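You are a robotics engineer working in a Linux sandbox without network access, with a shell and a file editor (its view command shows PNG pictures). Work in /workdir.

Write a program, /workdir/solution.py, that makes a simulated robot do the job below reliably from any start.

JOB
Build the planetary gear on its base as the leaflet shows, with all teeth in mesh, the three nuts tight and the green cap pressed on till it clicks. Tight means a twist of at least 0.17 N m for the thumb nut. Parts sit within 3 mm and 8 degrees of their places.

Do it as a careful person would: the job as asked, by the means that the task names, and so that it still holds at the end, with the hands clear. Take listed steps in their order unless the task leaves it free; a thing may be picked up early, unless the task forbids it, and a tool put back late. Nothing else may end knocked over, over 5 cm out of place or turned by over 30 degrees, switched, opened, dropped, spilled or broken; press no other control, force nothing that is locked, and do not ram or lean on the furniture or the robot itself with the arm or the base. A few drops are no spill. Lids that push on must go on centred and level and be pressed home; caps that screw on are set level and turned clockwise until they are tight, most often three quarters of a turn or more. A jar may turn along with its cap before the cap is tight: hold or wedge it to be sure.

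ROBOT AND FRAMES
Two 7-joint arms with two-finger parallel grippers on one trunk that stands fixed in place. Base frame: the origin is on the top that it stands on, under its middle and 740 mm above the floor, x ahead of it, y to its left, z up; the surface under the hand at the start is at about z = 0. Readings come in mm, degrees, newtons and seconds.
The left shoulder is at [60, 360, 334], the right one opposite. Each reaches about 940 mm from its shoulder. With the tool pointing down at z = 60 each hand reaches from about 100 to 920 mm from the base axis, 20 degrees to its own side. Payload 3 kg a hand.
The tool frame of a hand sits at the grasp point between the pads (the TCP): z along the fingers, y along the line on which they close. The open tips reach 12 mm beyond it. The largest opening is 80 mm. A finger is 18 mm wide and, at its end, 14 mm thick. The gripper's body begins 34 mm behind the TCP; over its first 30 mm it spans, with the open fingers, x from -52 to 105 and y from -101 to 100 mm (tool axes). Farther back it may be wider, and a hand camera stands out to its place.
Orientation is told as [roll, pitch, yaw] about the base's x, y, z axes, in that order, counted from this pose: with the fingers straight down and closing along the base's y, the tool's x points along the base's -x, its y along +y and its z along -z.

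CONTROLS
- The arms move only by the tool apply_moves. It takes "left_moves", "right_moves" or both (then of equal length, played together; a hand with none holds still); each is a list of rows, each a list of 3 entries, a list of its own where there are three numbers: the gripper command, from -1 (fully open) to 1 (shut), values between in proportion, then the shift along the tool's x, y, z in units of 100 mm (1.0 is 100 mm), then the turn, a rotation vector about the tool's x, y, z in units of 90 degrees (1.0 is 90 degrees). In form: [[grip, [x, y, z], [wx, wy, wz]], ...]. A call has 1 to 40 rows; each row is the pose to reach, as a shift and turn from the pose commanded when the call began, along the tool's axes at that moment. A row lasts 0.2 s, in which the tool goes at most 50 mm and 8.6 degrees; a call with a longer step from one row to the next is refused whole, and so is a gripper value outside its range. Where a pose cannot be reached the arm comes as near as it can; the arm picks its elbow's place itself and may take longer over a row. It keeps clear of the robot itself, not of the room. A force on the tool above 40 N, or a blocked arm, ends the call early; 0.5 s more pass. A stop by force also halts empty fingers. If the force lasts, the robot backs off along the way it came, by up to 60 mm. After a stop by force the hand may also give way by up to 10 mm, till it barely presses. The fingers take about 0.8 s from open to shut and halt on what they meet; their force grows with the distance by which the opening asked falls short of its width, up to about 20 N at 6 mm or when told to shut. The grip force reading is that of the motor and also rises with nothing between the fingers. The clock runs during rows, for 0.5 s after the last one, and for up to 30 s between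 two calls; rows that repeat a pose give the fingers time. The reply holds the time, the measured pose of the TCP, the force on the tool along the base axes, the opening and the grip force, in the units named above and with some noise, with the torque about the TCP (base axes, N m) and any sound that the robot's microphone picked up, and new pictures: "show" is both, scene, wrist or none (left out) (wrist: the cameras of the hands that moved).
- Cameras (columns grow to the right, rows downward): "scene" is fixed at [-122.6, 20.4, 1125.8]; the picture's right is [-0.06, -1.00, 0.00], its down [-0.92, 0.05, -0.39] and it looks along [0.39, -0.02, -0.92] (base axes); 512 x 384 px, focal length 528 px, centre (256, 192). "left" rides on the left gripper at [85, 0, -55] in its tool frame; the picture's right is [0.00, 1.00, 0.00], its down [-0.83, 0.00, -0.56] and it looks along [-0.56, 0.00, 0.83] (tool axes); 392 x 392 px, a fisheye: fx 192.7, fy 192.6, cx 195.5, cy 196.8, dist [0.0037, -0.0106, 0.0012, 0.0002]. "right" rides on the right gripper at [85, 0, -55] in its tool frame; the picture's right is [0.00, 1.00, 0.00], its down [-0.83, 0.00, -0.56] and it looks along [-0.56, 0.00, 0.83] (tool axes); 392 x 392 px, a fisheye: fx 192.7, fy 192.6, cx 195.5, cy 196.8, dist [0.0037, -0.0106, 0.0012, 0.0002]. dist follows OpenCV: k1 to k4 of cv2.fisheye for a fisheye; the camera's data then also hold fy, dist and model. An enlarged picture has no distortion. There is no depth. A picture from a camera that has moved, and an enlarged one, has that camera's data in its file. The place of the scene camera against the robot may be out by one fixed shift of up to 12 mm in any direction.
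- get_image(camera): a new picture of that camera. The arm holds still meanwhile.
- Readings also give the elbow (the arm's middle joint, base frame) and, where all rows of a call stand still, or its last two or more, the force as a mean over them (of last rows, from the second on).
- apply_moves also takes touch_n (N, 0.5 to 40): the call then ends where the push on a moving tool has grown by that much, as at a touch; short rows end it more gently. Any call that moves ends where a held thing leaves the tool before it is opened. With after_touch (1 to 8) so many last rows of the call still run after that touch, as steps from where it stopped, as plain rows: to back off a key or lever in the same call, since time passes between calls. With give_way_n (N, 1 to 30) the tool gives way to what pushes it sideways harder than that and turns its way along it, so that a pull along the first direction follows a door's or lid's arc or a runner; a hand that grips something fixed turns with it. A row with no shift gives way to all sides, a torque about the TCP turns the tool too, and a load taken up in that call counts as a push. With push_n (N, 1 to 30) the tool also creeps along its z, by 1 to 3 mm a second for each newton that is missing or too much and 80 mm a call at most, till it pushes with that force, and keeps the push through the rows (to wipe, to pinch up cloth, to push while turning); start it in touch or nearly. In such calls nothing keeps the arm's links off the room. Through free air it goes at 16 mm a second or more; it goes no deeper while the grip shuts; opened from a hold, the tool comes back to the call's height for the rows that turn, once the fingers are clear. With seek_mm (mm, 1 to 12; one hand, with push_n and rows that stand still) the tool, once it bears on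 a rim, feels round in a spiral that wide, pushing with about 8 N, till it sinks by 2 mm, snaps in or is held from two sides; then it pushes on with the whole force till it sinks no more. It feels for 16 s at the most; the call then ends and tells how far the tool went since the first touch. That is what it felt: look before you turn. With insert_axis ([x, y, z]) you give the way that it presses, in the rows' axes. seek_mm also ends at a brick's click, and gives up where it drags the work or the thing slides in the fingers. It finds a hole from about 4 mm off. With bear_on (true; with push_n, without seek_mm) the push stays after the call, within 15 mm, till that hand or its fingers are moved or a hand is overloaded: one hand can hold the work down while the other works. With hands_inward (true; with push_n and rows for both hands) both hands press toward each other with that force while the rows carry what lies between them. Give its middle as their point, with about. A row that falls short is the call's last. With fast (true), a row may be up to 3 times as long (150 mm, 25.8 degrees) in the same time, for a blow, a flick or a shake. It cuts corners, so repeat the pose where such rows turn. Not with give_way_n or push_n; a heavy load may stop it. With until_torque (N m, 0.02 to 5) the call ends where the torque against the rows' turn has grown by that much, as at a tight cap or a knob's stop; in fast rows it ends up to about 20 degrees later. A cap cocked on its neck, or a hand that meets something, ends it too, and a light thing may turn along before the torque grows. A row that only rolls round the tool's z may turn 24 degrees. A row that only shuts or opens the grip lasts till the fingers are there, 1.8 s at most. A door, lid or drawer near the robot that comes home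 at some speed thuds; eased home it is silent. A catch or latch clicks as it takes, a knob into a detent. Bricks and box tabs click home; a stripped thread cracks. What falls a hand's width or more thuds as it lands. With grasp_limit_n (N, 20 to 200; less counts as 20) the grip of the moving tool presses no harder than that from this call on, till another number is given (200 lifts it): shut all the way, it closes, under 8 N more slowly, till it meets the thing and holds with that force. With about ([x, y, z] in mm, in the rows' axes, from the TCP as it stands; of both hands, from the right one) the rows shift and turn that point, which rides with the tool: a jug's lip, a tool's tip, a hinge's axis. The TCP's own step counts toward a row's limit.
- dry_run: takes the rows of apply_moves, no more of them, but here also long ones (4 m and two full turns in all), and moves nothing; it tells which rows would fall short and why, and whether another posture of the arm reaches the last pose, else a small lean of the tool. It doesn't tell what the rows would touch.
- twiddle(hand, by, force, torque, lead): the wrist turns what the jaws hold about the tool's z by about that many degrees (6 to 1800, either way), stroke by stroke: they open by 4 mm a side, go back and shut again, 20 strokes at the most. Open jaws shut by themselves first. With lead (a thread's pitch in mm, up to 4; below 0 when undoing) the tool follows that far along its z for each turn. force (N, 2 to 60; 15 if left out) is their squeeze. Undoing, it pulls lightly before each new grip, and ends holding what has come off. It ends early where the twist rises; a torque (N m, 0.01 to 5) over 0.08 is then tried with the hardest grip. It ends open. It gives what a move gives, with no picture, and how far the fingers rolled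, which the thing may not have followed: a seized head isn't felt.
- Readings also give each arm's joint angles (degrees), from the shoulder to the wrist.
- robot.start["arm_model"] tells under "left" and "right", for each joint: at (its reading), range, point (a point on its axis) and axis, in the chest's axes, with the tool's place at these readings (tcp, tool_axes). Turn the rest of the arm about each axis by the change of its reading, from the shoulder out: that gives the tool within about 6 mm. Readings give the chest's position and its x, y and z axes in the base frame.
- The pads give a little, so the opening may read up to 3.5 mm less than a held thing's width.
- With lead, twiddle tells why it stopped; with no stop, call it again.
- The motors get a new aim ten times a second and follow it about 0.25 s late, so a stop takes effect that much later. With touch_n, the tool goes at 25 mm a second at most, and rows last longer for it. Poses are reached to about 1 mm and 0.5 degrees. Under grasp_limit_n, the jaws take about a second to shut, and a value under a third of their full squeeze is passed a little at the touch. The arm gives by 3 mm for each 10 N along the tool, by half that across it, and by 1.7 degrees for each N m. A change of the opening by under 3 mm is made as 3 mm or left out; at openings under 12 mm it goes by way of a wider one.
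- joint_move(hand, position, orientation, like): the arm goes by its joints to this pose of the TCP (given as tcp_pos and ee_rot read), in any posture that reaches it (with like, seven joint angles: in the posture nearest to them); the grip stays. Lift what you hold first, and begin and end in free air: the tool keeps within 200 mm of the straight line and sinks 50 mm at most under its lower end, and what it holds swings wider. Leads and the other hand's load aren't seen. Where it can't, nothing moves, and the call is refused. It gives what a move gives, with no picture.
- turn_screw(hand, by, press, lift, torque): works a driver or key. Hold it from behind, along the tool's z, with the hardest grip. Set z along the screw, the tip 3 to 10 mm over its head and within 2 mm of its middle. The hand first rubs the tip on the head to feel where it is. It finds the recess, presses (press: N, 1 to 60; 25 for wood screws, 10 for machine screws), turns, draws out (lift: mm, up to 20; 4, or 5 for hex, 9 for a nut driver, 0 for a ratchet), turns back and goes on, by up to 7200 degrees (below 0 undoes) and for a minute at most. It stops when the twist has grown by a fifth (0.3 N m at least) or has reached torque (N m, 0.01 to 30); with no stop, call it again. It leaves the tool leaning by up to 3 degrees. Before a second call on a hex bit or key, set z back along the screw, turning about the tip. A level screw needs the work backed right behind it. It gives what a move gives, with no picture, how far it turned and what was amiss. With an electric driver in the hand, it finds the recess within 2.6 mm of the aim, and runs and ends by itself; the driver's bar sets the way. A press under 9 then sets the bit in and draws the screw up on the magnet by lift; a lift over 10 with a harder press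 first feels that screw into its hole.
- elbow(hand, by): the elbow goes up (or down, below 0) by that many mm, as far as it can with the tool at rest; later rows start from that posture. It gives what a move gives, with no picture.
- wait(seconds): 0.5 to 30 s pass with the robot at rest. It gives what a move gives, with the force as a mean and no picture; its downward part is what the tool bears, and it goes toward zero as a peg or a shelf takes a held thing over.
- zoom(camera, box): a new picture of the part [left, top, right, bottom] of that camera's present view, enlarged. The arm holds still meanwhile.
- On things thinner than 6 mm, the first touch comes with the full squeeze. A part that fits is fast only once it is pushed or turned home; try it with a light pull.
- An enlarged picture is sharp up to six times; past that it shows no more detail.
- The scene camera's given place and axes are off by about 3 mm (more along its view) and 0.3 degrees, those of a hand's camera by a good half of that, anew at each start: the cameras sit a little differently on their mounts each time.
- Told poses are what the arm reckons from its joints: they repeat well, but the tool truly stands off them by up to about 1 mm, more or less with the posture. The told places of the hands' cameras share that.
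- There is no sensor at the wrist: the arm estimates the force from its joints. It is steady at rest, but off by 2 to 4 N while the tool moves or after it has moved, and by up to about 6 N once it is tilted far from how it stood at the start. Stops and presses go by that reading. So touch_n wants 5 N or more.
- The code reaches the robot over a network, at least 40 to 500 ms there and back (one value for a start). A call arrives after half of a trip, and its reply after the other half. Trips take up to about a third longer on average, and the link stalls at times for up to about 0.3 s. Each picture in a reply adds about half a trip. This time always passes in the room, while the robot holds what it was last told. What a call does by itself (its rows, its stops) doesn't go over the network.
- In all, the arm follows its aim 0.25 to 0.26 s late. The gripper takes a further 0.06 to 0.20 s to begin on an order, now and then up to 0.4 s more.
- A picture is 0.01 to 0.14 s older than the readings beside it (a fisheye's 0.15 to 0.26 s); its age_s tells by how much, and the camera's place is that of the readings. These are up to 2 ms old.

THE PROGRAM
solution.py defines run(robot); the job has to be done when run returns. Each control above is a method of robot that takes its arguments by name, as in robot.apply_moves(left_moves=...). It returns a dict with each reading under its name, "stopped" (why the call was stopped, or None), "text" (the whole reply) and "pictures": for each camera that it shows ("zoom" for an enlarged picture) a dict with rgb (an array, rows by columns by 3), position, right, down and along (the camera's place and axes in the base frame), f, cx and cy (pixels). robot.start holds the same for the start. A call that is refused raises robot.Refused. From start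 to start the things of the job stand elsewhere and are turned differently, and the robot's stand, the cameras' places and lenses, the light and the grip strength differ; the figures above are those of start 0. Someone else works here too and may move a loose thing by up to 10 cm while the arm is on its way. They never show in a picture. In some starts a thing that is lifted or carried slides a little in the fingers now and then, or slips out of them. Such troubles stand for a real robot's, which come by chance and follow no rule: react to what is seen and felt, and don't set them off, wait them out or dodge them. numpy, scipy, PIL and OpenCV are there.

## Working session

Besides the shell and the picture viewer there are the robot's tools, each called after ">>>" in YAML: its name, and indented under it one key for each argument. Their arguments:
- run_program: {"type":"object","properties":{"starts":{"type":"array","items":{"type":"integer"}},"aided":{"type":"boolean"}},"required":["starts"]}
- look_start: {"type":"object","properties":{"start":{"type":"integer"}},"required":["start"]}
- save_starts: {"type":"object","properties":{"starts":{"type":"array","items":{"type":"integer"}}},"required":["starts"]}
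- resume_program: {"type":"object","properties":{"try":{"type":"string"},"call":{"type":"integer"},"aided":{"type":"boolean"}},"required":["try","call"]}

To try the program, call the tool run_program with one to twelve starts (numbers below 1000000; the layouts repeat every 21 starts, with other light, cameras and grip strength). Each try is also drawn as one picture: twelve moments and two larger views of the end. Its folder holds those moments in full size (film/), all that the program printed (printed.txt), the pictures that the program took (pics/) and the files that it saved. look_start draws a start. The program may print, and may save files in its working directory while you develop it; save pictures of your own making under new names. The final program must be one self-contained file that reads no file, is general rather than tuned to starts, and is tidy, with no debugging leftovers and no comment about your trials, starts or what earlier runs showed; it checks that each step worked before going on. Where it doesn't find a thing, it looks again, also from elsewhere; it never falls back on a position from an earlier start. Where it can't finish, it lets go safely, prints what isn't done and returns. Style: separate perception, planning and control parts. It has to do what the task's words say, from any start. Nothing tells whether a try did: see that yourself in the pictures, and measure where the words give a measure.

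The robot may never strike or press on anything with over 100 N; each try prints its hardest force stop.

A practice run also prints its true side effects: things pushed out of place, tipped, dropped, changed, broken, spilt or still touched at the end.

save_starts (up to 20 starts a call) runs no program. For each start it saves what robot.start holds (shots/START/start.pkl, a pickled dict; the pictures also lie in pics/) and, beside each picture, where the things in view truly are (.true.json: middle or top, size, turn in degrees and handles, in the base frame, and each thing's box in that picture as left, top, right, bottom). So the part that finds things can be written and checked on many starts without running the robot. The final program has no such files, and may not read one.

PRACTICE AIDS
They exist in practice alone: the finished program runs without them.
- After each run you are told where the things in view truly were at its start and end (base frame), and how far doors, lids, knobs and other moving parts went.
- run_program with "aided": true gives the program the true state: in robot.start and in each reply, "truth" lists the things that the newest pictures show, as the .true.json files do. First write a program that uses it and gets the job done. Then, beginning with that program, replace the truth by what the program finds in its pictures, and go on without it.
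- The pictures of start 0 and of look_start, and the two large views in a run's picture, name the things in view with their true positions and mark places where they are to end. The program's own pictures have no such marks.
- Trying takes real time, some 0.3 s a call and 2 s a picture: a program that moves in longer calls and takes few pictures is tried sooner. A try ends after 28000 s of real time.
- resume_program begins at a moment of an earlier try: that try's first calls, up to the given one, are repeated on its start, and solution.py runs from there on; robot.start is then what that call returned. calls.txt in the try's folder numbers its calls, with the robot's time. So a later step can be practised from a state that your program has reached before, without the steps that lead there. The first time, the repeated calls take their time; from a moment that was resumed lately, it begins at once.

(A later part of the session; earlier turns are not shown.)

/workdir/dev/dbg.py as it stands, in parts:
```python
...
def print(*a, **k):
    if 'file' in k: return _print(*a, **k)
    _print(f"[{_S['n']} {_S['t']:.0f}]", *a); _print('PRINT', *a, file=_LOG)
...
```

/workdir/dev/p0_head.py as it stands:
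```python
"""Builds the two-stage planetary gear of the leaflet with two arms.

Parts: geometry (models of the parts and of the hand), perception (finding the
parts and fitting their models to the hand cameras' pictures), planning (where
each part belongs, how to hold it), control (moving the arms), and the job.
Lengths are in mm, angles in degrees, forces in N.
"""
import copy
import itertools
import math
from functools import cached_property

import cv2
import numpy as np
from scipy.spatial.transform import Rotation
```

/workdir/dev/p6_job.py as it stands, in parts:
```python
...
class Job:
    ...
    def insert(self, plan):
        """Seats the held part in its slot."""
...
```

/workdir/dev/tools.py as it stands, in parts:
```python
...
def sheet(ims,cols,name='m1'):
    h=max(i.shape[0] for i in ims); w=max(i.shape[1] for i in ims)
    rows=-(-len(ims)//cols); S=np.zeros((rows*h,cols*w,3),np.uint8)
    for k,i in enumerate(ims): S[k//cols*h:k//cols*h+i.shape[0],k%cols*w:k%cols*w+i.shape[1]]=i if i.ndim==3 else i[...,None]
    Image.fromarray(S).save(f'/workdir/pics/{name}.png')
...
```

```bash
cd /workdir/dev; cat dbg.py build.py env.py mont.py tools.py bundle.py cal_shapes.py t_plan.py; cat ../truth.py
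```

```text
# ---- development wrapper ----
import pickle as _pk, traceback as _tb, time as _time
np.set_printoptions(precision=2, suppress=True, linewidth=170)
_LOG = open('log.txt', 'w', buffering=1)
_S = {'n': 0, 't': 0.0, 'k': 0, 'job': None}
def _log(*a): print(f"[{_S['n']} {_S['t']:.0f}]", *a, file=_LOG)
_print = print
def print(*a, **k):
    if 'file' in k: return _print(*a, **k)
    _print(f"[{_S['n']} {_S['t']:.0f}]", *a); _print('PRINT', *a, file=_LOG)
class _Proxy:
    def __init__(s, r): s._r = r; s.start = r.start; s.Refused = r.Refused
    def __getattr__(s, name):
        f = getattr(s._r, name)
        def call(**kw):
            _S['n'] += 1
            r = f(**kw)
            if r.get('time'): _S['t'] = r['time']
            side = kw.get('hand') or ('left' if 'left_moves' in kw else 'right' if 'right_moves' in kw else None)
            o = {k: v for k, v in kw.items() if not k.endswith('_moves')}
            if name == 'dry_run':
                if 'fall short' in r['text']: _log('  dry', side, r['text'][:260].replace('\n', ' '))
            elif side:
                extra = [l for l in r['text'].split('\n') if not l.startswith(('left_', 'right_', 'time', 'chest'))]
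                _log(' ', name[:5], side[0], len(kw.get(side + '_moves', [])), o or '', r[side + '_tcp_pos'], r[side + '_ee_rot'], 'F', r[side + '_ft_force'], 'T', r[side + '_torque'], 'o', r[side + '_opening'], 'q7', r[side + '_joint angles'][6], r['stopped'] or '', ' | '.join(extra)[:400])
            else: _log(' ', name, o)
            return r
        return call
def _P(p): return (p.R.copy(), p.p.copy())
def _pose_text(p): return f"{p.p} yaw {p.yaw:.1f} tilt {p.tilt:.1f}"
def _kind(b): return getattr(b, 'kind', None)
def _shot(name, view, before, bodies, others):
    _S['k'] += 1
    tag = f"L{_S['n']:04d}_{name}"
    pic = dict(rgb=view.rgb, f=view.focal[0], fy=view.focal[1], cx=view.centre[0] + .5, cy=view.centre[1] + .5, dist=view.distortion, model='fisheye' if view.distortion is not None else None)
    _pk.dump(dict(pic=pic, pose=_P(view.pose), before=before, after=[(b.kind, _P(b.pose)) for b in bodies], fingers=_S.get('fingers')), open(tag + '.pkl', 'wb'))
    k = 2
    im = cv2.resize((255 * (view.rgb / 255.) ** .75).astype(np.uint8), None, fx=k, fy=k, interpolation=cv2.INTER_CUBIC)
    for i, b in enumerate(bodies):
        for x, y in view.project(b.pose.apply(visible_edges(view, b, list(bodies) + list(others))[0])):
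            cv2.circle(im, (int(((x + .5) * k - .5) * 8), int(((y + .5) * k - .5) * 8)), 7, ((0, 255, 0), (255, 0, 255), (0, 255, 255))[i % 3], -1, cv2.LINE_AA, 3)
    cv2.putText(im, tag, (5, 22), 0, .7, (255, 255, 255), 2)
    cv2.imwrite(tag + '.jpg', im[..., ::-1], [cv2.IMWRITE_JPEG_QUALITY, 88])
def _wrap(cls, name):
    def deco(g):
        f = getattr(cls, name)
        setattr(cls, name, lambda *a, **k: g(f, *a, **k))
    return deco
@_wrap(Camera, 'look')
def _(f, self, *a, **k):
    view, tool = f(self, *a, **k); _S['view'] = view; _S['tool'] = tool
    _S['fingers'] = (_P(tool), _S['job'].arms[self.side].opening)
    return view, tool
@_wrap(Job, 'overhead')
def _(f, self, arm):
    r = f(self, arm); _shot('survey', _S['view'], [], [], []); return r
@_wrap(Job, 'survey')
def _(f, self):
    f(self); t = self.table
    _log('SURVEY base', _pose_text(t.base.pose), 'leaflet', t.leaflet and t.leaflet.pose.p, [(p.kind, p.pose.p[:2].round().tolist(), round(p.pose.yaw)) for p in t.loose])
_ll = locate_loose
def locate_loose(view, part, others, *a, **k):
    before = [(b.kind, _P(b.pose)) for b in [part] + [o for o in others if _kind(o)]]; old = part.pose
    r = _ll(view, part, others, *a, **k)
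    _log('SIGHT', part.kind, f'support {r:.2f}', _pose_text(part.pose), 'moved', part.pose.p - old.p)
    _shot('sight_' + part.kind, view, before, [part], others); return r
@_wrap(Job, 'look_at_gear')
def _(f, self, arm, points, part=None, *a, **k):
    t = self.table; t.level(); bodies = [t.base] + list(t.built.values()) + ([part] if part else [])
    old = {b: b.pose for b in bodies}; t0 = _time.process_time(); held = self.held and self.held[3]
    support, tool = f(self, arm, points, part, *a, **k)
    if part: old[part] = tool @ held
    _log('GEAR', f'cpu {_time.process_time() - t0:.1f} base {support[t.base]:.2f}', _pose_text(t.base.pose), 'moved', t.base.pose.p - old[t.base].p)
    for slot, p in t.built.items():
        if support[p] > 0:
            loc = t.base.pose.inverse() @ p.pose
            _log('      ', slot.name, f'{support[p]:.2f}', loc.p - slot.pose.p, f'turn {t.turn_of(slot):.1f} tilt {loc.tilt:.1f}')
    if part:
        d = tool.inverse() @ part.pose
        _log('   HELD', part.kind, f'{support[part]:.2f}', 'shift', d.p - held.p, 'turn', Rotation.from_matrix(d.R @ held.R.T).as_rotvec(degrees=True))
    _shot(('held_' + part.kind) if part else 'check', _S['view'], [(b.kind, _P(old[b])) for b in bodies], bodies, [arm.fingers(tool)])
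    return support, tool
@_wrap(Job, 'choose')
def _(f, self, *a, **k):
    p = f(self, *a, **k)
    if p:
        R = self.arms[p.side].reach
        _log('PLAN', p.slot.name if p.slot else 'relay ' + p.part.kind, p.side, f'cost {p.cost:.1f} lean {p.grip.lean}', p.grasp.p, R.split(p.grasp)[:4].round(), '->', p.release.p, R.split(p.release)[:4].round())
    else: _log('PLAN none')
    return p
@_wrap(Job, 'lower')
def _(f, self, arm, seat, *a, **k):
    _log('SEAT', seat.p, Rotation.from_matrix(seat.R @ DOWN).as_euler('xyz', degrees=True))
    r = f(self, arm, seat, *a, **k); _log('LOWER short', np.round(r, 2), 'off', arm.tool.p - seat.p); return r
def _dump(job):
    t = job.table
    held = job.held and (job.held[0].side, t.loose.index(job.held[1]), (_P(job.held[2].pose), job.held[2].width, job.held[2].lean), _P(job.held[3]))
    _pk.dump(dict(n=_S['n'], arms={s: dict(aim=_P(a.aim), tool=_P(a.tool), grip=a.grip, opening=a.opening, told=_P(a.camera.told), mount=_P(a.camera.mount), sample=dict(a.camera.sample), shoulder=a.reach.shoulder) for s, a in job.arms.items()},
                  base=_P(t.base.pose), leaflet=t.leaflet and _P(t.leaflet.pose), loose=[(p.kind, _P(p.pose)) for p in t.loose], built={s.name: _P(p.pose) for s, p in t.built.items()}, parked=job.parked, seen=job.seen_gear, held=held),
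             open(f"S{_S['n']:04d}.pkl", 'wb'))
@_wrap(Job, 'fill')
def _(f, self, slots):
    _dump(self); _log('=== FILL', [s.name for s in slots])
    if STOP_AT and slots[0].name.startswith(STOP_AT): raise SystemExit
    f(self, slots)
def _restore(robot, path):
    d = _pk.load(open(path, 'rb')); job = Job.__new__(Job); job.arms = {}; _S['n'] = d['n']
    for s, a in d['arms'].items():
        arm = job.arms[s] = Arm.__new__(Arm); cam = arm.camera = Camera.__new__(Camera)
        arm.robot = cam.robot = robot; arm.side = cam.side = s
        arm.aim, arm.tool, arm.grip, arm.opening, arm.reach = Pose(*a['aim']), Pose(*a['tool']), a['grip'], a['opening'], Reach(a['shoulder'])
        cam.told, cam.mount, cam.sample = Pose(*a['told']), Pose(*a['mount']), a['sample']
    _A = Arm; globals()['Arm'] = lambda r, s: job.arms[s]
    job.__init__(robot); globals()['Arm'] = _A
    t = job.table; t.base = Part('base', Pose(*d['base'])); t.leaflet = Body(LEAFLET, Pose(*d['leaflet']))
    t.loose = [Part(k, Pose(*p)) for k, p in d['loose']]
    names = {s.name: s for step in job.steps for s in step}
    t.built = {names[n]: Part(names[n].kind, Pose(*p)) for n, p in d['built'].items()}
    job.parked, job.seen_gear = d['parked'], d['seen']
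    return job
@_wrap(Job, '__init__')
def _(f, self, robot):
    _S['job'] = self; f(self, robot)
    _log('MOUNT', {s: a.camera.mount.p - a.camera.told.p for s, a in self.arms.items()})
_run = run
def run(robot):
    robot = _Proxy(robot)
    try:
        if RESUME:
            job = _restore(robot, RESUME)
            if 'experiment' in globals(): experiment(job, robot)
            else: job.build(); job.withdraw()
        else: _run(robot)
    except SystemExit: print('stopped for practice')
    except Exception: print(_tb.format_exc())
import sys,glob,argparse
ap=argparse.ArgumentParser(); ap.add_argument('--final',action='store_true'); ap.add_argument('--resume'); ap.add_argument('--stop'); ap.add_argument('--extra'); a=ap.parse_args()
s=''.join(open(f).read() for f in sorted(glob.glob('/workdir/dev/p[0-9]*.py')))
if not a.final:
    s+=f'\nRESUME={a.resume!r}\nSTOP_AT={a.stop!r}\n'+open('/workdir/dev/dbg.py').read()
    if a.extra: s+=open(a.extra).read()
compile(s,'solution.py','exec'); open('/workdir/solution.py','w').write(s); print(len(s.splitlines()),'lines')
import os,pickle,glob,time,sys
for f in sorted(glob.glob('/workdir/dev/p[0-9]*.py')): exec(compile(open(f).read(),f,'exec'))
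from PIL import Image
def sheet(ims,cols,name='m1'):
    h=max(i.shape[0] for i in ims); w=max(i.shape[1] for i in ims)
    rows=-(-len(ims)//cols); S=np.zeros((rows*h,cols*w,3),np.uint8)
    for k,i in enumerate(ims): S[k//cols*h:k//cols*h+i.shape[0],k%cols*w:k%cols*w+i.shape[1]]=i if i.ndim==3 else i[...,None]
    Image.fromarray(S).save(f'/workdir/pics/{name}.png')
def campose(p):
    M=np.array([p['right'],p['down'],p['along']]).T; u,_,v=np.linalg.svd(M); return Pose(u@v,p['position'])
def overlay(v,items,k=2,gamma=.7):
    im=cv2.resize((255*(v.rgb/255.)**gamma).astype(np.uint8),None,fx=k,fy=k,interpolation=cv2.INTER_CUBIC)
    for px,col in items:
        for x,y in px: cv2.circle(im,(int(((x+.5)*k-.5)*8),int(((y+.5)*k-.5)*8)),6,col,-1,cv2.LINE_AA,3)
    return im
def draw(v,bodies,others=(),k=1,cols=((0,255,0),(255,0,255),(0,255,255))):
    return overlay(v,[(v.project(b.pose.apply(visible_edges(v,b,list(bodies)+list(others))[0])),cols[i%len(cols)]) for i,b in enumerate(bodies)],k)
np.set_printoptions(precision=2,suppress=True,linewidth=150)
import sys,glob,cv2,numpy as np
# usage: mont.py run pattern... -> pics/m1.png
run=glob.glob(f'/workdir/runs/{sys.argv[1]}*')[0]
cols=int(sys.argv[2]); fs=[f for p in sys.argv[3:] for f in sorted(glob.glob(f'{run}/L*{p}*.jpg'))]
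size=min(784,1568//cols)
ims=[cv2.resize(cv2.imread(f),(size,size),interpolation=cv2.INTER_AREA) for f in fs]
while len(ims)%cols: ims.append(ims[0]*0)
cv2.imwrite('/workdir/pics/m1.png',np.vstack([np.hstack(ims[i:i+cols]) for i in range(0,len(ims),cols)]))
import numpy as np, cv2, pickle
from PIL import Image
from lib0 import project
def ortho(pic,c,z,half,ppm,grid=5,yaw=0):
    n=int(2*half*ppm); a=(np.arange(n)+.5)/ppm-half
    X,Y=np.meshgrid(a,-a); cs,sn=np.cos(np.radians(yaw)),np.sin(np.radians(yaw))
    P=np.stack([c[0]+cs*X-sn*Y,c[1]+sn*X+cs*Y,np.full_like(X,z)],-1)
    u=project(pic,P).astype(np.float32)-0.5
    im=cv2.remap(pic['rgb'],u[...,0],u[...,1],cv2.INTER_CUBIC)
    if grid:
        for g in np.arange(-(half//grid)*grid,half+.01,grid):
            for h in np.arange(-(half//grid)*grid,half+.01,grid):
                cv2.circle(im,(int((g+half)*ppm),int((half-h)*ppm)),2 if (g==0 or h==0) else 1,(0,0,0) if (g%(2*grid) or h%(2*grid)) else (0,255,255),-1)
    return im
def sheet(ims,cols,name='m1'):
    h=max(i.shape[0] for i in ims); w=max(i.shape[1] for i in ims)
    rows=-(-len(ims)//cols); S=np.zeros((rows*h,cols*w,3),np.uint8)
    for k,i in enumerate(ims): S[k//cols*h:k//cols*h+i.shape[0],k%cols*w:k%cols*w+i.shape[1]]=i if i.ndim==3 else i[...,None]
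    Image.fromarray(S).save(f'/workdir/pics/{name}.png')
def ray(pic,u):
    d=pic['along']+pic['right']*(u[0]-pic['cx'])/pic['f']+pic['down']*(u[1]-pic['cy'])/pic['f']; return d/np.linalg.norm(d)
def tri(obs):
    A=np.zeros((3,3));b=np.zeros(3)
    for p,u in obs:
        d=ray(p,u); M=np.eye(3)-np.outer(d,d); A+=M; b+=M@p['position']
    X=np.linalg.solve(A,b); return X.round(1),[np.round(project(p,X)-u,1) for p,u in obs]
S=pickle.load(open('/workdir/runs/003_start0/shots.pkl','rb')); S.update(pickle.load(open('/workdir/runs/004_start0/shots.pkl','rb')))
S.update(pickle.load(open('/workdir/runs/005_start0/shots.pkl','rb')))
exec(open('/workdir/dev/cal.py').read())
from scipy.spatial import cKDTree
def bundle(obs,S,P0,D,armof,cam0=None,sched=((3,0),(3,0),(3,1),(3,1),(3,1),(2,1),(2,1),(2,1)),sig=.25,kind=lambda k:k,dsig=0.6):
    names=[];prior=[];x0=[]
    def add(n,s,v=0): names.append(n);prior.append(s);x0.append(v)
    for a in sorted(set(armof(n) for ns in obs.values() for n in ns)):
        for i in range(6): add((a,i),2 if i<3 else .2,0 if cam0 is None else cam0[a][i])
    for k,ns in obs.items():
        for i in range(4): add((k,'P',i),(5,5,.4,5)[i],(P0[k][0],P0[k][1],0,P0[k][2])[i])
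        for n in ns:
            if (n,'v',0) not in names:
                for i in range(3): add((n,'v',i),sig)
    for kk in set(kind(k) for k in obs):
        for d,v in D[kk].items(): add((kk,'D',d),dsig,v)
    I={n:i for i,n in enumerate(names)}; x0=np.array(x0,float); x=x0.copy(); prior=np.array(prior,float)
    def view(n,x):
        c=campose(S[n]); a=armof(n); e=np.array([x[I[a,i]] for i in range(6)])
        return (c@Pose(rotation(e[3:]),e[:3])).shifted([x[I[n,'v',i]] for i in range(3)])
    def pose(k,x): return Pose.upright([x[I[k,'P',i]] for i in range(3)],x[I[k,'P',3]])
    V={n:View(S[n],view(n,x)) for ns in obs.values() for n in ns}
    for k,ns in obs.items():
        sh=make(kind(k),D[kind(k)])
        for n in ns:
            v=V[n]; b=Body(sh,pose(k,x))
            search(v,[b],[],grid(.7,[5,0,0],[0,5,0]),[np.eye(3)],.4); refine(v,[Freedom([b],[3,3,3,0,0,.1],b.pose)])
            for i in range(3): x[I[n,'v',i]]=(pose(k,x).p-b.pose.p)[i]
    for reach,dims in sched:
        H=np.diag(1/prior**2); g=-(x-x0)/prior**2; out={}
        for k,ns in obs.items():
            kk=kind(k); d={q:x[I[kk,'D',q]] for q in D[kk]}; sh=make(kk,d)
            alt={q:make(kk,{**d,q:d[q]+.02}) for q in d} if dims else {}
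            for n in ns:
                v=V[n]; v.pose=view(n,x); b=Body(sh,pose(k,x)); p,t=visible_edges(v,b)
                u,nr=v.trace(b.pose.apply(p),t@b.pose.R.T); sc=v.scale(b.pose.p)
                rr=reach*max(1,sc/4); off,st=edge_offsets(v,u,nr,rr)
                w=np.minimum(st/8,1)/(1+(off/(.4*rr))**2)**2/(max(.4,.06*sc)**2*max(1,len(u)/60))
                J=np.zeros((len(u),len(x)))
                for key in [(armof(n),i) for i in range(6)]+[(k,'P',i) for i in range(4)]+[(n,'v',i) for i in range(3)]:
                    y=x.copy(); y[I[key]]+=.01; v.pose=view(n,y); J[:,I[key]]=((v.project(pose(k,y).apply(p))-u)*nr).sum(1)/.01
                v.pose=view(n,x); eye=b.pose.inverse().apply(v.pose.p)
                for q,s2 in alt.items():
                    p2,t2,_=s2.edges(eye); dist,j=cKDTree(np.c_[p2,t2]).query(np.c_[p,t]); dd=p2[j]-p; dd-=t*(dd*t).sum(1)[:,None]; dd[np.linalg.norm(dd,axis=1)>.06]=0
                    J[:,I[kk,'D',q]]=((v.project(b.pose.apply(p+dd))-u)*nr).sum(1)/.02
                H+=J.T@(J*w[:,None]); g+=J.T@(w*off); out[k,n]=(u,nr,off,st)
        x+=np.linalg.solve(H,g)
    sd=np.sqrt(np.diag(np.linalg.inv(H)))
    return {n:(x[i],sd[i]) for n,i in I.items()},V,out
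def report(X,obs,D):
    for a in 'LR':
        if (a,0) in X: print(a,[f'{X[a,i][0]:.2f}±{X[a,i][1]:.2f}' for i in range(6)])
    for k in obs: print(k,[round(float(X[k,'P',i][0]),2) for i in range(4)],[[round(float(X[n,'v',i][0]),2) for i in range(3)] for n in obs[k]])
    for k in D:
        if (k,'D',list(D[k])[0]) in X: print(k,' '.join(f"{q}={X[k,'D',q][0]:.2f}({X[k,'D',q][1]:.2f})" for q in D[k]))
if __name__=='__main__':
    P0.update(sun=[440,294,15],carrier=[375,198,170],nut=[427.5,85.5,0],ring=[160,71,16],base=[299,-9.5,0],planet=[268,254,19],cap=[540,454,0]); obs['ring']=obs['ring'][:2]
    X,V,out=bundle(obs,S,P0,D,lambda n:'R' if n.startswith('bridge') else 'L')
    report(X,obs,D); pickle.dump(X,open('X0.pkl','wb'))
    ims=[overlay(V[n],[(u[st>5],(0,255,0)),(u[st<=5],(0,0,255))],1) for (k,n),(u,nr,off,st) in out.items()]
    sheet([ims[i] for i in (3,6,7,8,12,13,15,17)],4)
D=dict(
 bush=dict(ro=13.9,ri=7.8,z1=8.8,z0=0.2),
 carrier=dict(hub=14,hex=15.5,w=8,L=45,rc=6,t=4.2,pin=3.9,pz=21.4,pr=36),
 planet=dict(r0=14.3,w0=2,r1=17.3,w1=2.2,r2=20.3,w2=.9,t=10.5,z0=1.4,hub=8.8,hz=17.8,bore=4.5),
 sun=dict(r0=14.3,w0=2,r1=17.3,w1=2.2,r2=20.3,w2=.9,t=10.5,z0=1.4,hub=11.7,hz=19.8,hex=14.6,xz=24.8),
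 ring=dict(ro=66.3,r0=57.3,w0=1.8,r2=52,w2=3.6,z0=14,z1=24.8,br=74,bo=9.4,bi=3.6,bz0=.2,bz1=24.8),
 bridge=dict(br=74,bo=9.4,bi=3.6,z0=10.5,z1=15.8,w=8,ro=22,ri=14.2,cz0=10.5,bz0=.2),
 wheel=dict(ro=25.9,z0=16.5,z1=27.9,sh=13.5,ri=8.1,sz0=.2),
 nut=dict(ro=12.2,z0=3.5,z1=12.8,sh=7.5,ri=4.0),
 cap=dict(ro=10.7,z0=7.5,z1=15.7,sh=7.5),
 base=dict(h=90,xa=-80,xb=98,t=12,stub=6.8,sz=26,pr=74,post=2.9,pz=87.5,z0=.1),
)
def make(k,d):
    g=type('g',(),d)
    if k=='bush': return Shape([Prism(circle(g.ro,count=60),g.z0,g.z1,[circle(g.ri,count=36)])])
    if k=='carrier':
        arc=[(g.L-g.rc+g.rc*math.sin(a),-g.w+g.rc-g.rc*math.cos(a)) for a in np.linspace(0,np.pi/2,5)]
        x0=math.sqrt(g.hub**2-g.w**2); a0=math.degrees(math.asin(g.w/g.hub))
        arm=[(x0,-g.w)]+arc+[(x,-y) for x,y in arc[::-1]]+[polar(g.hub,a)[:2] for a in np.linspace(a0,120-a0,6)[:-1]]
        return Shape([Prism(repeated(arm,3),0,g.t,[hexagon(g.hex)])]+[Prism(circle(g.pin,polar(g.pr,a),24),g.t,g.pz) for a in (0,120,240)])
    if k in('planet','sun'):
        T=toothed([(g.r0,g.w0),(g.r1,g.w1),(g.r2,g.w2)],12)
        if k=='planet': return Shape([Prism(T,g.z0,g.t),Prism(circle(g.hub,count=40),g.t,g.hz,[circle(g.bore,count=24)])])
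        return Shape([Prism(T,g.z0,g.t),Prism(circle(g.hub,count=48),g.t,g.hz),Prism(hexagon(g.hex),g.hz,g.xz)])
    if k=='ring':
        return Shape([Prism(circle(g.ro,count=144),g.z0,g.z1,[toothed([(g.r2,g.w2),(g.r0,g.w0)],36)@about_z(5)[:2,:2].T])]+[Prism(circle(g.bo,polar(g.br,a),32),g.bz0,g.bz1,[circle(g.bi,polar(g.br,a),24)]) for a in (0,120,240)],2.5)
    if k=='bridge':
        return Shape([Prism(circle(g.ro,count=60),g.cz0,g.z1,[circle(g.ri,count=48)])]+[Prism(rectangle(17,g.br-6,-g.w,g.w)@about_z(a)[:2,:2].T,g.z0,g.z1) for a in (0,120,240)]+[Prism(circle(g.bo,polar(g.br,a),32),g.bz0,g.z1,[circle(g.bi,polar(g.br,a),24)]) for a in (0,120,240)],2)
    if k=='wheel': return Shape([Prism(circle(g.ro,count=96),g.z0,g.z1,[circle(g.ri,count=36)]),Prism(circle(g.sh,count=48),g.sz0,g.z0)])
    if k=='nut': return Shape([Prism(circle(g.ro,count=56),g.z0,g.z1,[circle(g.ri,count=24)]),Prism(circle(g.sh,count=32),0,g.z0,[circle(g.ri,count=24)])])
    if k=='cap': return Shape([Prism(circle(g.ro,count=48),g.z0,g.z1),Prism(circle(g.sh,count=36),0,g.z0)])
    if k=='base':
        return Shape([Prism(rectangle(g.xa,g.xb,-g.h,g.h),g.z0,g.t),Prism(circle(g.stub,count=32),g.t,g.sz)]+[Prism(circle(g.post,polar(g.pr,a),24),g.t,g.pz) for a in (0,120,240)],2.5)
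exec(open('/workdir/dev/env.py').read())
sys.path.insert(0,'/workdir'); from truth import truth
NAMES={'bronze bush':'bush','planet carrier':'carrier','ring gear':'ring','planet gear':'planet','sun gear':'sun','top bridge':'bridge','white handwheel':'wheel','thumb nut':'nut','green cap':'cap'}
a=np.radians(34.235)
MOUNT=Pose(np.array([[0,1,0],[-np.cos(a),0,-np.sin(a)],[-np.sin(a),0,np.cos(a)]]).T,[85,0,-55])
SH={'left':np.array([60,360,334.]),'right':np.array([60,-360,334.])}
for s in map(int,sys.argv[1:]):
    d=pickle.load(open(f'/workdir/runs/006_start{s}/shots.pkl','rb'))
    V=[View(d[k],campose(d[k])) for k in ('survey_left','survey_right') if k in d]
    T=Table(SH.values())
    tops=[Overhead(v,T.columns+[finger_body(v.pose@MOUNT.inverse(),80)]) for v in V]
    T.base=find_base(tops); T.leaflet=find_leaflet(tops)
    T.loose=find_parts(tops,T.base,[T.leaflet],T.wanted())
    print(s,T.base.pose.p,[(p.kind,p.pose.p[:2].round().tolist()) for p in T.loose])
    P=Planner(T,{k:Reach(v) for k,v in SH.items()})
    for step in leaflet_steps():
        for k in range(8):
            slots=[x for x in step if x not in T.built]
            if not slots: break
            parts=[p for p in T.loose if p.kind==slots[0].kind]
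            t0=time.time()
            plans=P.direct(slots,parts,SH) or P.relays(slots,parts,SH)
            if not plans:
                print('NO PLAN',[x.name for x in slots],len(parts))
                for x in slots: T.built[x]=Part(x.kind,T.goal(x))
                break
            p=plans[0]; R=P.reaches[p.side]
            held=Part(p.part.kind,p.part.pose)
            legs=R.route(p.grasp,p.release.raised(25 if p.slot else 0),np.vstack([hand_boxes(p.grip.width),load_box(p.part,p.grasp)]),surface_of(T.things(p.part)))
            print(p.slot.name if p.slot else '  relay',p.side,len(plans),round(p.cost,1),'lean',p.grip.lean,R.split(p.grasp)[:4].round(),R.split(p.release)[:4].round(),'z',[round(q.p[2]) for q in legs[1][::3]],round(time.time()-t0,1))
            p.part.pose=p.goal
            if p.slot: T.loose.remove(p.part); T.built[p.slot]=p.part
import json,glob,pickle
def truth(s):
    T={}
    for f in glob.glob(f'/workdir/shots/{s}/pics/*.true.json'):
        for t in json.load(open(f))['things']:
            T[(t['name'],tuple(t['centre']))]=t
    return list(T.values())
```

View /workdir/start0/pics/000_scene.png

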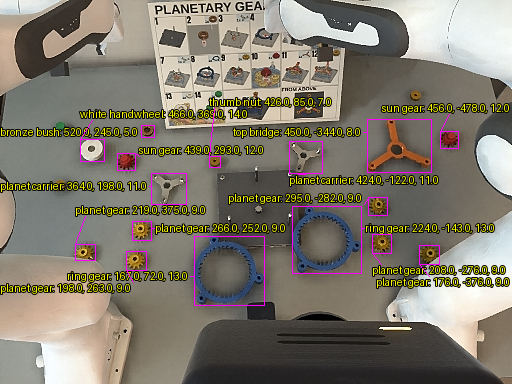

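```bash
cd /workdir; ls runs/008_start0 runs/008_start0/pics; cat runs/008_start0/log.txt | cut -c1-260; python3 -c "
import pickle,sys
sys.path.insert(0,'dev')
for r in ('003','004','005'):
    S=pickle.load(open(f'runs/{r}_start0/shots.pkl','rb')); print(r,{k:(v['rgb'].shape,round(v['f'])) for k,v in S.items()})
"; cat dev/cal.py
```

```text
runs/008_start0:
L0005_survey.jpg
L0005_survey.pkl
L0006_survey.jpg
L0006_survey.pkl
L0011_sight_bush.jpg
L0011_sight_bush.pkl
L0019_held_bush.jpg
L0019_held_bush.pkl
L0025_held_bush.jpg
L0025_held_bush.pkl
L0031_held_bush.jpg
L0031_held_bush.pkl
L0042_survey.jpg
L0042_survey.pkl
L0043_survey.jpg
L0043_survey.pkl
L0048_sight_bush.jpg
L0048_sight_bush.pkl
L0056_held_bush.jpg
L0056_held_bush.pkl
L0061_held_bush.jpg
L0061_held_bush.pkl
L0066_held_bush.jpg
L0066_held_bush.pkl
S0006.pkl
S0043.pkl
calls.txt
film
film.png
log.txt
pics
printed.txt
solution.py

runs/008_start0/pics:
000_left.json
000_left.png
000_right.json
000_right.png
000_scene.json
000_scene.png
006_left.json
006_left.png
007_right.json
007_right.png
013_zoom.json
013_zoom.png
023_zoom.json
023_zoom.png
030_zoom.json
030_zoom.png
037_zoom.json
037_zoom.png
052_left.json
052_left.png
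053_right.json
053_right.png
059_zoom.json
059_zoom.png
069_zoom.json
069_zoom.png
075_zoom.json
075_zoom.png
081_zoom.json
081_zoom.png
[0 0] MOUNT {'left': array([ 1.02, -2.01,  0.7 ]), 'right': array([ 0.66,  0.22, -2.25])}
[1 2]   apply r 6  [543.3, -133.1, 329.9] [0.0, 0.0, 0.0] F [0.7, -2.2, -1.1] T [0.13, 0.07, -0.14] o 80.0 q7 25.0  right joints allow a turn about the tool's z of: [90.0, -230.0]
[2 4]   apply r 7  [429.7, -299.7, 329.8] [-0.1, 19.9, -0.1] F [1.1, -1.1, 0.9] T [-0.01, 0.04, -0.13] o 80.0 q7 8.3  right joints allow a turn about the tool's z of: [110.0, -280.0]
[3 5]   apply l 3  [525.8, 323.0, 330.0] [0.0, -0.1, 0.0] F [-0.6, -1.4, 0.9] T [0.12, -0.09, -0.09] o 80.0 q7 3.6  left joints allow a turn about the tool's z of: [220.0, -120.0]
[4 7]   apply l 5  [429.8, 300.0, 330.1] [0.1, 19.9, -0.1] F [-0.6, -0.6, 0.9] T [0.02, -0.08, 0.01] o 80.0 q7 5.6  left joints allow a turn about the tool's z of: [220.0, -120.0]
[5 7]   get_image {'camera': 'left'}
[6 7]   get_image {'camera': 'right'}
[6 7] SURVEY base [294.    -9.08   0.  ] yaw 0.0 tilt 0.0 leaflet [524.  -5.   4.] [('ring', [215.0, -144.0], 20), ('ring', [159.0, 72.0], 15), ('bridge', [429.0, -345.0], 0), ('wheel', [466.0, 370.0], 0), ('planet', [267.0, 254.0], -15), ('planet', [175.0, -3
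[6 7] === FILL ['bush']
[7 22]   apply r 14  [342.7, -642.4, 299.9] [0.1, 0.1, -45.0] F [1.7, -1.1, 0.5] T [0.03, 0.11, -0.14] o 80.0 q7 11.6  right joints allow a turn about the tool's z of: [120.0, -260.0]
[9 22] PLAN bush left cost 6.9 lean 0.0 [519.72 245.44  14.2 ] [474. -14.  14. 104.] -> [294.    -9.08  26.2 ] [437. -58.  26.  58.]
[10 26]   apply l 18  [519.9, 245.5, 64.2] [0.1, 0.0, 90.0] F [-0.6, -1.3, 0.7] T [0.12, 0.0, 0.14] o 43.0 q7 108.6  left joints allow a turn about the tool's z of: [360.0, -60.0]
[11 26]   zoom {'camera': 'left', 'box': [158, 164, 238, 245]}
[11 26] SIGHT bush support 0.99 [520.63 244.48  -0.26] yaw -0.0 tilt 0.4 moved [ 0.91 -0.96 -0.26]
[13 26] PLAN bush left cost 7.5 lean 0.0 [520.63 244.38  13.94] [475. -14.  14. 104.] -> [294.    -9.08  26.2 ] [437. -58.  26.  58.]
[14 29]   apply l 5  [520.6, 244.2, 30.5] [-0.2, -0.4, 90.1] F [-1.3, -0.4, 0.4] T [0.04, -0.13, 0.19] o 43.0 q7 106.3  left joints allow a turn about the tool's z of: [360.0, -60.0]
[15 30]   apply l 4 {'touch_n': 8.0} [520.4, 244.3, 14.1] [-0.2, -0.4, 90.0] F [-1.3, -0.6, 1.2] T [0.05, -0.13, 0.25] o 43.0 q7 102.2  left joints allow a turn about the tool's z of: [360.0, -60.0]
[16 31]   apply l 2  [520.3, 244.4, 14.0] [-0.2, -0.4, 90.0] F [-1.3, -0.7, 1.2] T [0.04, -0.13, 0.26] o 26.7 q7 102.2  left joints allow a turn about the tool's z of: [360.0, -60.0]
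[17 37]   apply l 24  [293.4, -8.9, 61.2] [-0.3, -0.1, 0.2] F [0.6, -0.7, 0.2] T [0.07, 0.06, 0.18] o 26.7 q7 69.0  left joints allow a turn about the tool's z of: [310.0, -110.0]
[18 38]   apply l 1  [294.2, -9.3, 56.0] [-0.3, -0.1, 0.2] F [1.0, -1.7, 0.4] T [0.16, 0.19, 0.16] o 26.7 q7 69.5  left joints allow a turn about the tool's z of: [310.0, -110.0]
[19 38]   zoom {'camera': 'left', 'box': [138, 166, 259, 288]}
[19 38] GEAR cpu 0.1 base 0.73 [297.97 -10.37  -0.86] yaw 0.1 tilt 0.1 moved [ 3.97 -1.29 -0.86]
[19 38]    HELD bush 0.99 shift [-2.9   0.11  0.85] turn [-0.03 -1.25  0.  ]
[19 38] SEAT [295.42 -10.4   26.32] [-0.25  1.27 -0.  ]
[20 39]   apply l 2  [295.4, -9.7, 47.9] [-0.3, 1.2, -0.2] F [-0.4, -2.6, 0.6] T [0.29, -0.07, 0.09] o 26.7 q7 67.4  left joints allow a turn about the tool's z of: [310.0, -110.0]
[21 40]   apply l 3  [295.2, -10.7, 42.2] [-0.3, 1.2, -0.3] F [-0.4, -2.7, 1.4] T [0.34, 0.01, 0.04] o 26.7 q7 68.0  left joints allow a turn about the tool's z of: [310.0, -110.0]
[22 42]   apply l 5 {'touch_n': 8.0} [295.8, -10.5, 35.0] [-0.2, 1.2, 0.2] F [-0.7, -1.1, 1.7] T [0.16, 0.05, 0.09] o 26.7 q7 69.0  left joints allow a turn about the tool's z of: [310.0, -110.0]
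[23 43]   apply l 3 {'touch_n': 8.0} [295.3, -10.4, 28.2] [-0.3, 1.1, 0.2] F [-1.5, 0.9, 4.7] T [0.17, 0.02, 0.14] o 26.7 q7 69.7  left joints allow a turn about the tool's z of: [310.0, -110.0]
[23 43] LOWER short 1.88 off [-0.12 -0.    1.88]
[24 45]   apply l 5  [294.7, -10.1, 56.1] [-0.3, 1.2, 0.2] F [-0.5, 0.0, 0.1] T [0.06, 0.02, -0.01] o 26.7 q7 67.0  left joints allow a turn about the tool's z of: [310.0, -110.0]
[25 45]   zoom {'camera': 'left', 'box': [139, 171, 256, 289]}
[25 45] GEAR cpu 0.1 base 0.85 [299.69 -10.05  -1.05] yaw 0.1 tilt 0.1 moved [ 1.72  0.32 -1.05]
[25 45]    HELD bush 0.97 shift [-0.31  0.03  0.1 ] turn [-0.06 -0.92  0.  ]
[25 45] SEAT [297.09 -10.12  26.28] [-0.31  2.19 -0.01]
[26 46]   apply l 2  [296.5, -10.3, 46.9] [-0.2, 2.0, 0.1] F [-0.5, -0.5, 1.7] T [-0.04, 0.02, 0.02] o 26.7 q7 66.2  left joints allow a turn about the tool's z of: [310.0, -110.0]
[27 47]   apply l 3  [297.3, -10.5, 42.2] [-0.2, 2.0, 0.2] F [0.0, -1.1, 1.7] T [0.11, 0.03, -0.03] o 26.7 q7 66.6  left joints allow a turn about the tool's z of: [310.0, -110.0]
[28 49]   apply l 5 {'touch_n': 8.0} [295.7, -10.3, 35.8] [-0.2, 2.1, 0.1] F [-3.7, -0.7, 2.6] T [0.19, -0.03, 0.1] o 26.7 q7 67.1  left joints allow a turn about the tool's z of: [310.0, -110.0]
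[29 50]   apply l 3 {'touch_n': 8.0} [295.7, -10.3, 27.8] [-0.1, 2.5, 0.0] F [-3.1, 0.9, 4.9] T [-0.05, 0.12, 0.06] o 26.7 q7 67.0  left joints allow a turn about the tool's z of: [310.0, -110.0]
[29 50] LOWER short 1.52 off [-1.39 -0.18  1.52]
[30 52]   apply l 5  [296.9, -9.9, 55.5] [-0.1, 2.5, 0.0] F [0.0, 0.1, -0.2] T [0.03, 0.06, -0.01] o 26.7 q7 64.3  left joints allow a turn about the tool's z of: [310.0, -110.0]
[31 52]   zoom {'camera': 'left', 'box': [139, 172, 256, 289]}
[31 52] GEAR cpu 0.1 base 0.85 [301.16 -10.03  -0.81] yaw 0.1 tilt 0.0 moved [ 1.47  0.02 -0.81]
[31 52]    HELD bush 0.99 shift [ 0.04 -0.   -0.19] turn [-0.05 -1.82  0.  ]
[31 52] SEAT [299.06 -10.08  26.39] [-0.37  4.01 -0.01]
[32 53]   apply l 2  [298.9, -10.1, 47.7] [-0.5, 4.1, 0.0] F [-0.3, -0.5, -0.9] T [0.04, -0.01, 0.12] o 26.7 q7 62.0  left joints allow a turn about the tool's z of: [310.0, -110.0]
[33 54]   apply l 3  [299.0, -10.0, 43.0] [-0.5, 4.1, 0.0] F [-0.3, -0.2, 0.0] T [-0.01, -0.03, 0.08] o 26.7 q7 62.3  left joints allow a turn about the tool's z of: [310.0, -110.0]
[34 56]   apply l 5 {'touch_n': 8.0} [299.5, -10.1, 41.0] [-0.5, 4.1, 0.0] F [-0.9, -0.6, -0.2] T [0.03, -0.08, 0.02] o 26.7 q7 62.4 stopped in row 4 (left hand): the force on the tool changed by as much as was asked; the commanded pose now lies on the row's l
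[34 56] LOWER short 14.61 off [ 0.44 -0.02 14.61]
PRINT the bush does not go into its place
[35 59]   apply l 14  [437.7, -30.9, 30.2] [-0.3, 3.9, -0.1] F [-2.0, -1.1, 0.7] T [0.09, -0.22, 0.11] o 26.7 q7 52.3  left joints allow a turn about the tool's z of: [290.0, -110.0]
[36 61]   apply l 5 {'touch_n': 6.0} [437.8, -30.9, 14.9] [-0.3, 3.9, -0.1] F [-2.5, -0.4, 1.1] T [-0.01, -0.18, 0.06] o 26.7 q7 52.7  left joints allow a turn about the tool's z of: [290.0, -110.0]
[37 62]   apply l 1  [437.7, -30.9, 14.8] [-0.3, 3.9, -0.1] F [-2.5, -0.3, 1.4] T [-0.03, -0.21, 0.09] o 34.7 q7 52.7  left joints allow a turn about the tool's z of: [290.0, -110.0]
[38 64]   apply l 5  [440.7, -30.6, 59.5] [-0.3, 3.9, -0.1] F [-1.6, -0.2, 1.8] T [0.04, -0.07, 0.0] o 34.7 q7 51.1  left joints allow a turn about the tool's z of: [290.0, -110.0]
[39 66]   apply l 8  [440.2, -30.3, 200.8] [-0.3, 3.9, -0.1] F [-0.6, -2.1, 1.9] T [0.22, -0.04, -0.01] o 79.7 q7 46.0  left joints allow a turn about the tool's z of: [290.0, -70.0]
[40 70]   apply l 14  [430.2, 298.5, 331.3] [0.0, 19.7, 0.0] F [0.7, 0.1, 1.7] T [0.03, 0.1, -0.1] o 79.7 q7 6.5  left joints allow a turn about the tool's z of: [220.0, -120.0]
[41 73]   apply r 14  [429.8, -299.7, 331.4] [0.0, 19.7, 0.0] F [0.9, -2.1, 0.8] T [0.0, -0.2, -0.33] o 80.0 q7 8.0  right joints allow a turn about the tool's z of: [110.0, -280.0]
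[42 73]   get_image {'camera': 'left'}
[43 73]   get_image {'camera': 'right'}
[43 73] SURVEY base [301.16 -10.03  -0.81] yaw 0.1 tilt 0.0 leaflet [524.  -5.   4.] [('ring', [215.0, -144.0], 20), ('ring', [160.0, 72.0], 15), ('bridge', [429.0, -344.0], 0), ('wheel', [466.0, 370.0], 0), ('planet', [199.0, 264.0], -10), ('planet', [267.0, 
[43 73] === FILL ['bush']
[44 85]   apply l 14  [343.3, 642.3, 302.5] [0.1, -0.4, 44.8] F [-0.1, 0.6, 0.0] T [-0.15, 0.04, 0.12] o 79.7 q7 8.6  left joints allow a turn about the tool's z of: [260.0, -120.0]
[46 85] PLAN bush right cost 6.3 lean 0.0 [437.96 -30.8   14.2 ] [501.  41.  14. -11.] -> [301.16 -10.04  25.39] [425.  55.  25. -55.]
[47 88]   apply r 14  [437.8, -29.9, 66.2] [0.3, -0.2, 29.7] F [1.0, -1.5, 1.1] T [-0.09, 0.02, -0.2] o 43.0 q7 17.4  right joints allow a turn about the tool's z of: [150.0, -260.0]
[48 88]   zoom {'camera': 'right', 'box': [150, 157, 236, 243]}
[48 88] SIGHT bush support 0.99 [437.49 -30.71  -1.23] yaw 0.0 tilt 0.5 moved [-0.47  0.09 -1.23]
[50 88] PLAN bush right cost 11.3 lean 0.0 [437.38 -30.73  12.97] [501.  41.  13. -11.] -> [301.16 -10.04  25.39] [425.  55.  25. -55.]
[51 91]   apply r 5  [437.1, -29.5, 32.0] [0.0, -0.5, 30.2] F [0.4, -2.1, 1.2] T [0.02, 0.0, -0.12] o 43.0 q7 19.0  right joints allow a turn about the tool's z of: [150.0, -260.0]
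[52 92]   apply r 4 {'touch_n': 8.0} [437.3, -30.0, 14.4] [0.0, -0.5, 30.2] F [-0.3, -0.8, 0.7] T [-0.07, 0.01, -0.17] o 43.0 q7 19.6  right joints allow a turn about the tool's z of: [150.0, -270.0]
[53 93]   apply r 2  [437.3, -29.6, 15.0] [0.0, -0.5, 30.2] F [0.1, -0.9, 0.2] T [-0.04, 0.07, -0.24] o 26.7 q7 19.6  right joints allow a turn about the tool's z of: [150.0, -270.0]
[54 97]   apply r 15  [301.5, -9.4, 64.0] [0.2, -0.1, 0.3] F [0.4, -2.1, -0.5] T [0.09, 0.03, -0.14] o 26.7 q7 61.7  right joints allow a turn about the tool's z of: [110.0, -310.0]
[55 98]   apply r 1  [302.0, -9.1, 59.6] [0.3, -0.1, 0.3] F [0.1, -1.6, -0.4] T [0.0, 0.0, -0.16] o 26.7 q7 62.0  right joints allow a turn about the tool's z of: [110.0, -310.0]
[56 98]   zoom {'camera': 'right', 'box': [133, 161, 252, 281]}
[56 98] GEAR cpu 0.1 base 0.92 [299.36 -10.58  -2.87] yaw 0.1 tilt 0.4 moved [-1.8  -0.55 -2.87]
[56 98]    HELD bush 1.00 shift [-1.38 -0.01  0.23] turn [-0.13 -1.27  0.  ]
[56 98] SEAT [298.78 -10.61  25.61] [0.03 1.2  0.33]
[57 99]   apply r 2  [298.1, -9.3, 48.2] [0.3, 1.2, 0.4] F [1.6, -2.0, 0.0] T [0.06, 0.14, -0.14] o 26.7 q7 60.8  right joints allow a turn about the tool's z of: [110.0, -310.0]
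[58 100]   apply r 3  [298.6, -9.5, 42.7] [0.3, 1.2, 0.4] F [0.7, -1.4, 1.3] T [-0.05, 0.02, -0.15] o 26.7 q7 61.2  right joints allow a turn about the tool's z of: [110.0, -310.0]
[59 102]   apply r 5 {'touch_n': 8.0} [299.5, -9.9, 40.9] [0.2, 1.2, 0.3] F [0.3, -1.8, 0.0] T [-0.05, 0.0, -0.14] o 26.7 q7 61.2 stopped in row 5 (right hand): the force on the tool changed by as much as was asked; the commanded pose now lies on the row's lin
[59 102] LOWER short 15.29 off [ 0.72  0.71 15.29]
[60 103]   apply r 3  [298.4, -10.5, 55.8] [-0.3, 1.2, 0.3] F [0.2, -2.1, -1.2] T [-0.02, -0.11, -0.17] o 26.7 q7 60.6  right joints allow a turn about the tool's z of: [110.0, -310.0]
[61 103]   zoom {'camera': 'right', 'box': [137, 165, 252, 282]}
[61 103] GEAR cpu 0.2 base 0.89 [299.47  -9.82  -1.81] yaw 0.1 tilt 0.0 moved [ 0.11  0.76 -1.81]
[61 103]    HELD bush 0.92 shift [ 1.82 -0.06 -1.09] turn [ 0.72 14.83  0.1 ]
[61 103] SEAT [296.79  -9.96  25.35] [  0.75 -13.63   0.33]
[62 105]   apply r 5  [295.8, -10.4, 46.2] [0.6, -13.6, 0.5] F [-0.3, -1.8, -0.4] T [0.05, -0.24, -0.05] o 26.7 q7 96.4  right joints allow a turn about the tool's z of: [110.0, -330.0]
[63 106]   apply r 3  [296.1, -10.0, 41.7] [0.7, -13.5, 0.4] F [-0.6, -2.4, -0.1] T [0.12, -0.22, -0.01] o 26.7 q7 96.6  right joints allow a turn about the tool's z of: [110.0, -330.0]
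[64 108]   apply r 5 {'touch_n': 8.0} [295.9, -10.2, 40.8] [0.6, -13.5, 0.4] F [-0.2, -2.0, -1.1] T [-0.01, -0.22, 0.02] o 26.7 q7 96.7 stopped in row 4 (right hand): the force on the tool changed by as much as was asked; the commanded pose now lies on the row
[64 108] LOWER short 15.45 off [-0.89 -0.24 15.45]
[65 109]   apply r 3  [297.2, -9.8, 54.7] [0.6, -13.5, 0.4] F [0.2, -1.9, -1.0] T [-0.04, -0.16, -0.15] o 26.7 q7 95.0  right joints allow a turn about the tool's z of: [110.0, -320.0]
[66 109]   zoom {'camera': 'right', 'box': [134, 160, 252, 279]}
[66 109] GEAR cpu 0.1 base 0.94 [300.33 -10.2   -0.75] yaw 0.0 tilt 0.1 moved [ 0.86 -0.38 -0.75]
[66 109]    HELD bush 0.91 shift [ 0.23  0.01 -0.11] turn [-0.24  4.2  -0.02]
[66 109] SEAT [296.81 -10.31  26.14] [  0.52 -17.83   0.26]
[67 110]   apply r 2  [297.5, -9.7, 46.9] [0.5, -18.0, 0.2] F [0.4, -1.1, 0.1] T [0.02, 0.0, -0.05] o 26.7 q7 102.6  right joints allow a turn about the tool's z of: [100.0, -330.0]
[68 112]   apply r 3  [297.5, -10.5, 42.3] [0.5, -17.9, 0.3] F [0.5, -0.5, 0.3] T [0.0, 0.05, -0.09] o 26.7 q7 98.6  right joints allow a turn about the tool's z of: [110.0, -330.0]
[69 113]   apply r 5 {'touch_n': 8.0} [297.5, -10.3, 42.0] [0.5, -17.9, 0.3] F [0.2, -0.5, 1.6] T [-0.05, 0.0, -0.11] o 26.7 q7 98.6 stopped in row 2 (right hand): the force on the tool changed by as much as was asked; the commanded pose now lies on the row's 
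[69 113] LOWER short 15.86 off [ 0.69  0.01 15.86]
PRINT the bush does not go into its place
PRINT Stopped because the bush does not go into its place. Not done: bush, carrier 1, ring 1, planet 1a, planet 1b, planet 1c, sun 1, carrier 2, ring 2, planet 2a, planet 2b, planet 2c, sun 2, bridge, nut a, nut b, nut c, wheel, cap.
[70 115]   apply r 8  [297.1, -11.2, 199.5] [0.4, -17.9, 0.3] F [0.0, -2.1, -1.1] T [0.07, -0.02, -0.05] o 26.7 q7 96.1  right joints allow a turn about the tool's z of: [20.0, -320.0]
[71 120]   apply r 22  [340.6, -643.1, 298.1] [0.3, 0.0, -45.0] F [1.5, -2.1, -0.5] T [0.04, 0.14, -0.13] o 26.7 q7 41.8  right joints allow a turn about the tool's z of: [110.0, -260.0]
003 {'bush_top': ((392, 392, 3), 712), 'bush_obl': ((392, 392, 3), 1028), 'wheel_top': ((392, 392, 3), 396), 'wheel_obl': ((392, 392, 3), 715), 'sun_top': ((392, 392, 3), 502), 'sun_obl': ((392, 392, 3), 863), 'carrier_top': ((392, 392, 3), 91), 'carrier_obl': ((392, 392, 3), 430), 'planet_top': ((392, 392, 3), 506), 'planet_obl': ((392, 392, 3), 826), 'nut_top': ((392, 392, 3), 337), 'nut_obl': ((392, 392, 3), 1028), 'base': ((392, 392, 3), 91), 'ring': ((392, 392, 3), 159), 'bridge_top': ((392, 392, 3), 91), 'bridge_obl': ((392, 392, 3), 213), 'leaf0': ((392, 392, 3), 856), 'leaf1': ((392, 392, 3), 1010), 'leaf2': ((392, 392, 3), 1010), 'leaf3': ((392, 392, 3), 877), 'leaf4': ((392, 392, 3), 957), 'leaf5': ((392, 392, 3), 1085), 'leaf6': ((392, 392, 3), 1083), 'leaf7': ((392, 392, 3), 973)}
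004 {'base0': ((392, 392, 3), 406), 'base-60': ((392, 392, 3), 407), 'base-120': ((392, 392, 3), 407), 'ring-120': ((392, 392, 3), 404), 'ring-60': ((392, 392, 3), 355), 'carrier-60': ((392, 392, 3), 466), 'carrier0': ((392, 392, 3), 448), 'cap': ((392, 392, 3), 794), 'bridge0': ((392, 392, 3), 403), 'bridge60': ((392, 392, 3), 352), 'hand': ((392, 392, 3), 193)}
005 {'hand_y': ((392, 392, 3), 470), 'hand_z': ((392, 392, 3), 458), 'wheel_held': ((392, 392, 3), 476), 'wheel_under': ((392, 392, 3), 1121), 'sun_held': ((392, 392, 3), 476), 'sun_under': ((392, 392, 3), 1121), 'cap_held': ((392, 392, 3), 476), 'cap_under': ((392, 392, 3), 1121), 'nut_held': ((392, 392, 3), 476), 'nut_under': ((392, 392, 3), 1121)}
for f in ('p0_head.py','p1_geom.py','p2_view.py','cal_shapes.py'): exec(open('/workdir/dev/'+f).read())
from tools import S,sheet
import pickle,copy
def campose(p):
    M=np.array([p['right'],p['down'],p['along']]).T; u,_,v=np.linalg.svd(M); return Pose(u@v,p['position'])
def overlay(v,items,k=2):
    im=cv2.resize((255*(v.rgb/255.)**.7).astype(np.uint8),None,fx=k,fy=k,interpolation=cv2.INTER_CUBIC)
    for px,col in items:
        for x,y in px: cv2.circle(im,(int(((x+.5)*k-.5)*8),int(((y+.5)*k-.5)*8)),7,col,-1,cv2.LINE_AA,3)
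    return im
obs=dict(bush=['bush_top','bush_obl'],wheel=['wheel_top','wheel_obl'],sun=['sun_top','sun_obl'],planet=['planet_top','planet_obl'],nut=['nut_top','nut_obl'],
 carrier=['carrier_obl','carrier-60','carrier0'],ring=['ring-120','ring-60','base-60'],base=['base0','base-60','base-120'],cap=['cap'],bridge=['bridge0','bridge60','bridge_obl'])
P0=dict(bush=[520,245,0],wheel=[466,369,0],sun=[439,293,15],planet=[266,252,19],nut=[426,85,0],carrier=[374,196.5,170],ring=[159,69.6,16],base=[298,-10,0],cap=[541,455,0],bridge=[431.6,-344,1])
```

```bash
cd /workdir/dev; cat > v5.py <<'E'
from tools import *
import sys
names=sys.argv[2:]; k=float(sys.argv[1])
ims=[cv2.resize((255*(S[n]['rgb']/255.)**.7).astype(np.uint8),None,fx=k,fy=k,interpolation=cv2.INTER_CUBIC) for n in names]
sheet(ims,int(4/k))
E
python3 v5.py 1 bush_top bush_obl wheel_top wheel_obl sun_top sun_obl planet_top planet_obl nut_top nut_obl cap carrier_obl wheel_under sun_under cap_under nut_under
```

```text
(no output)
```

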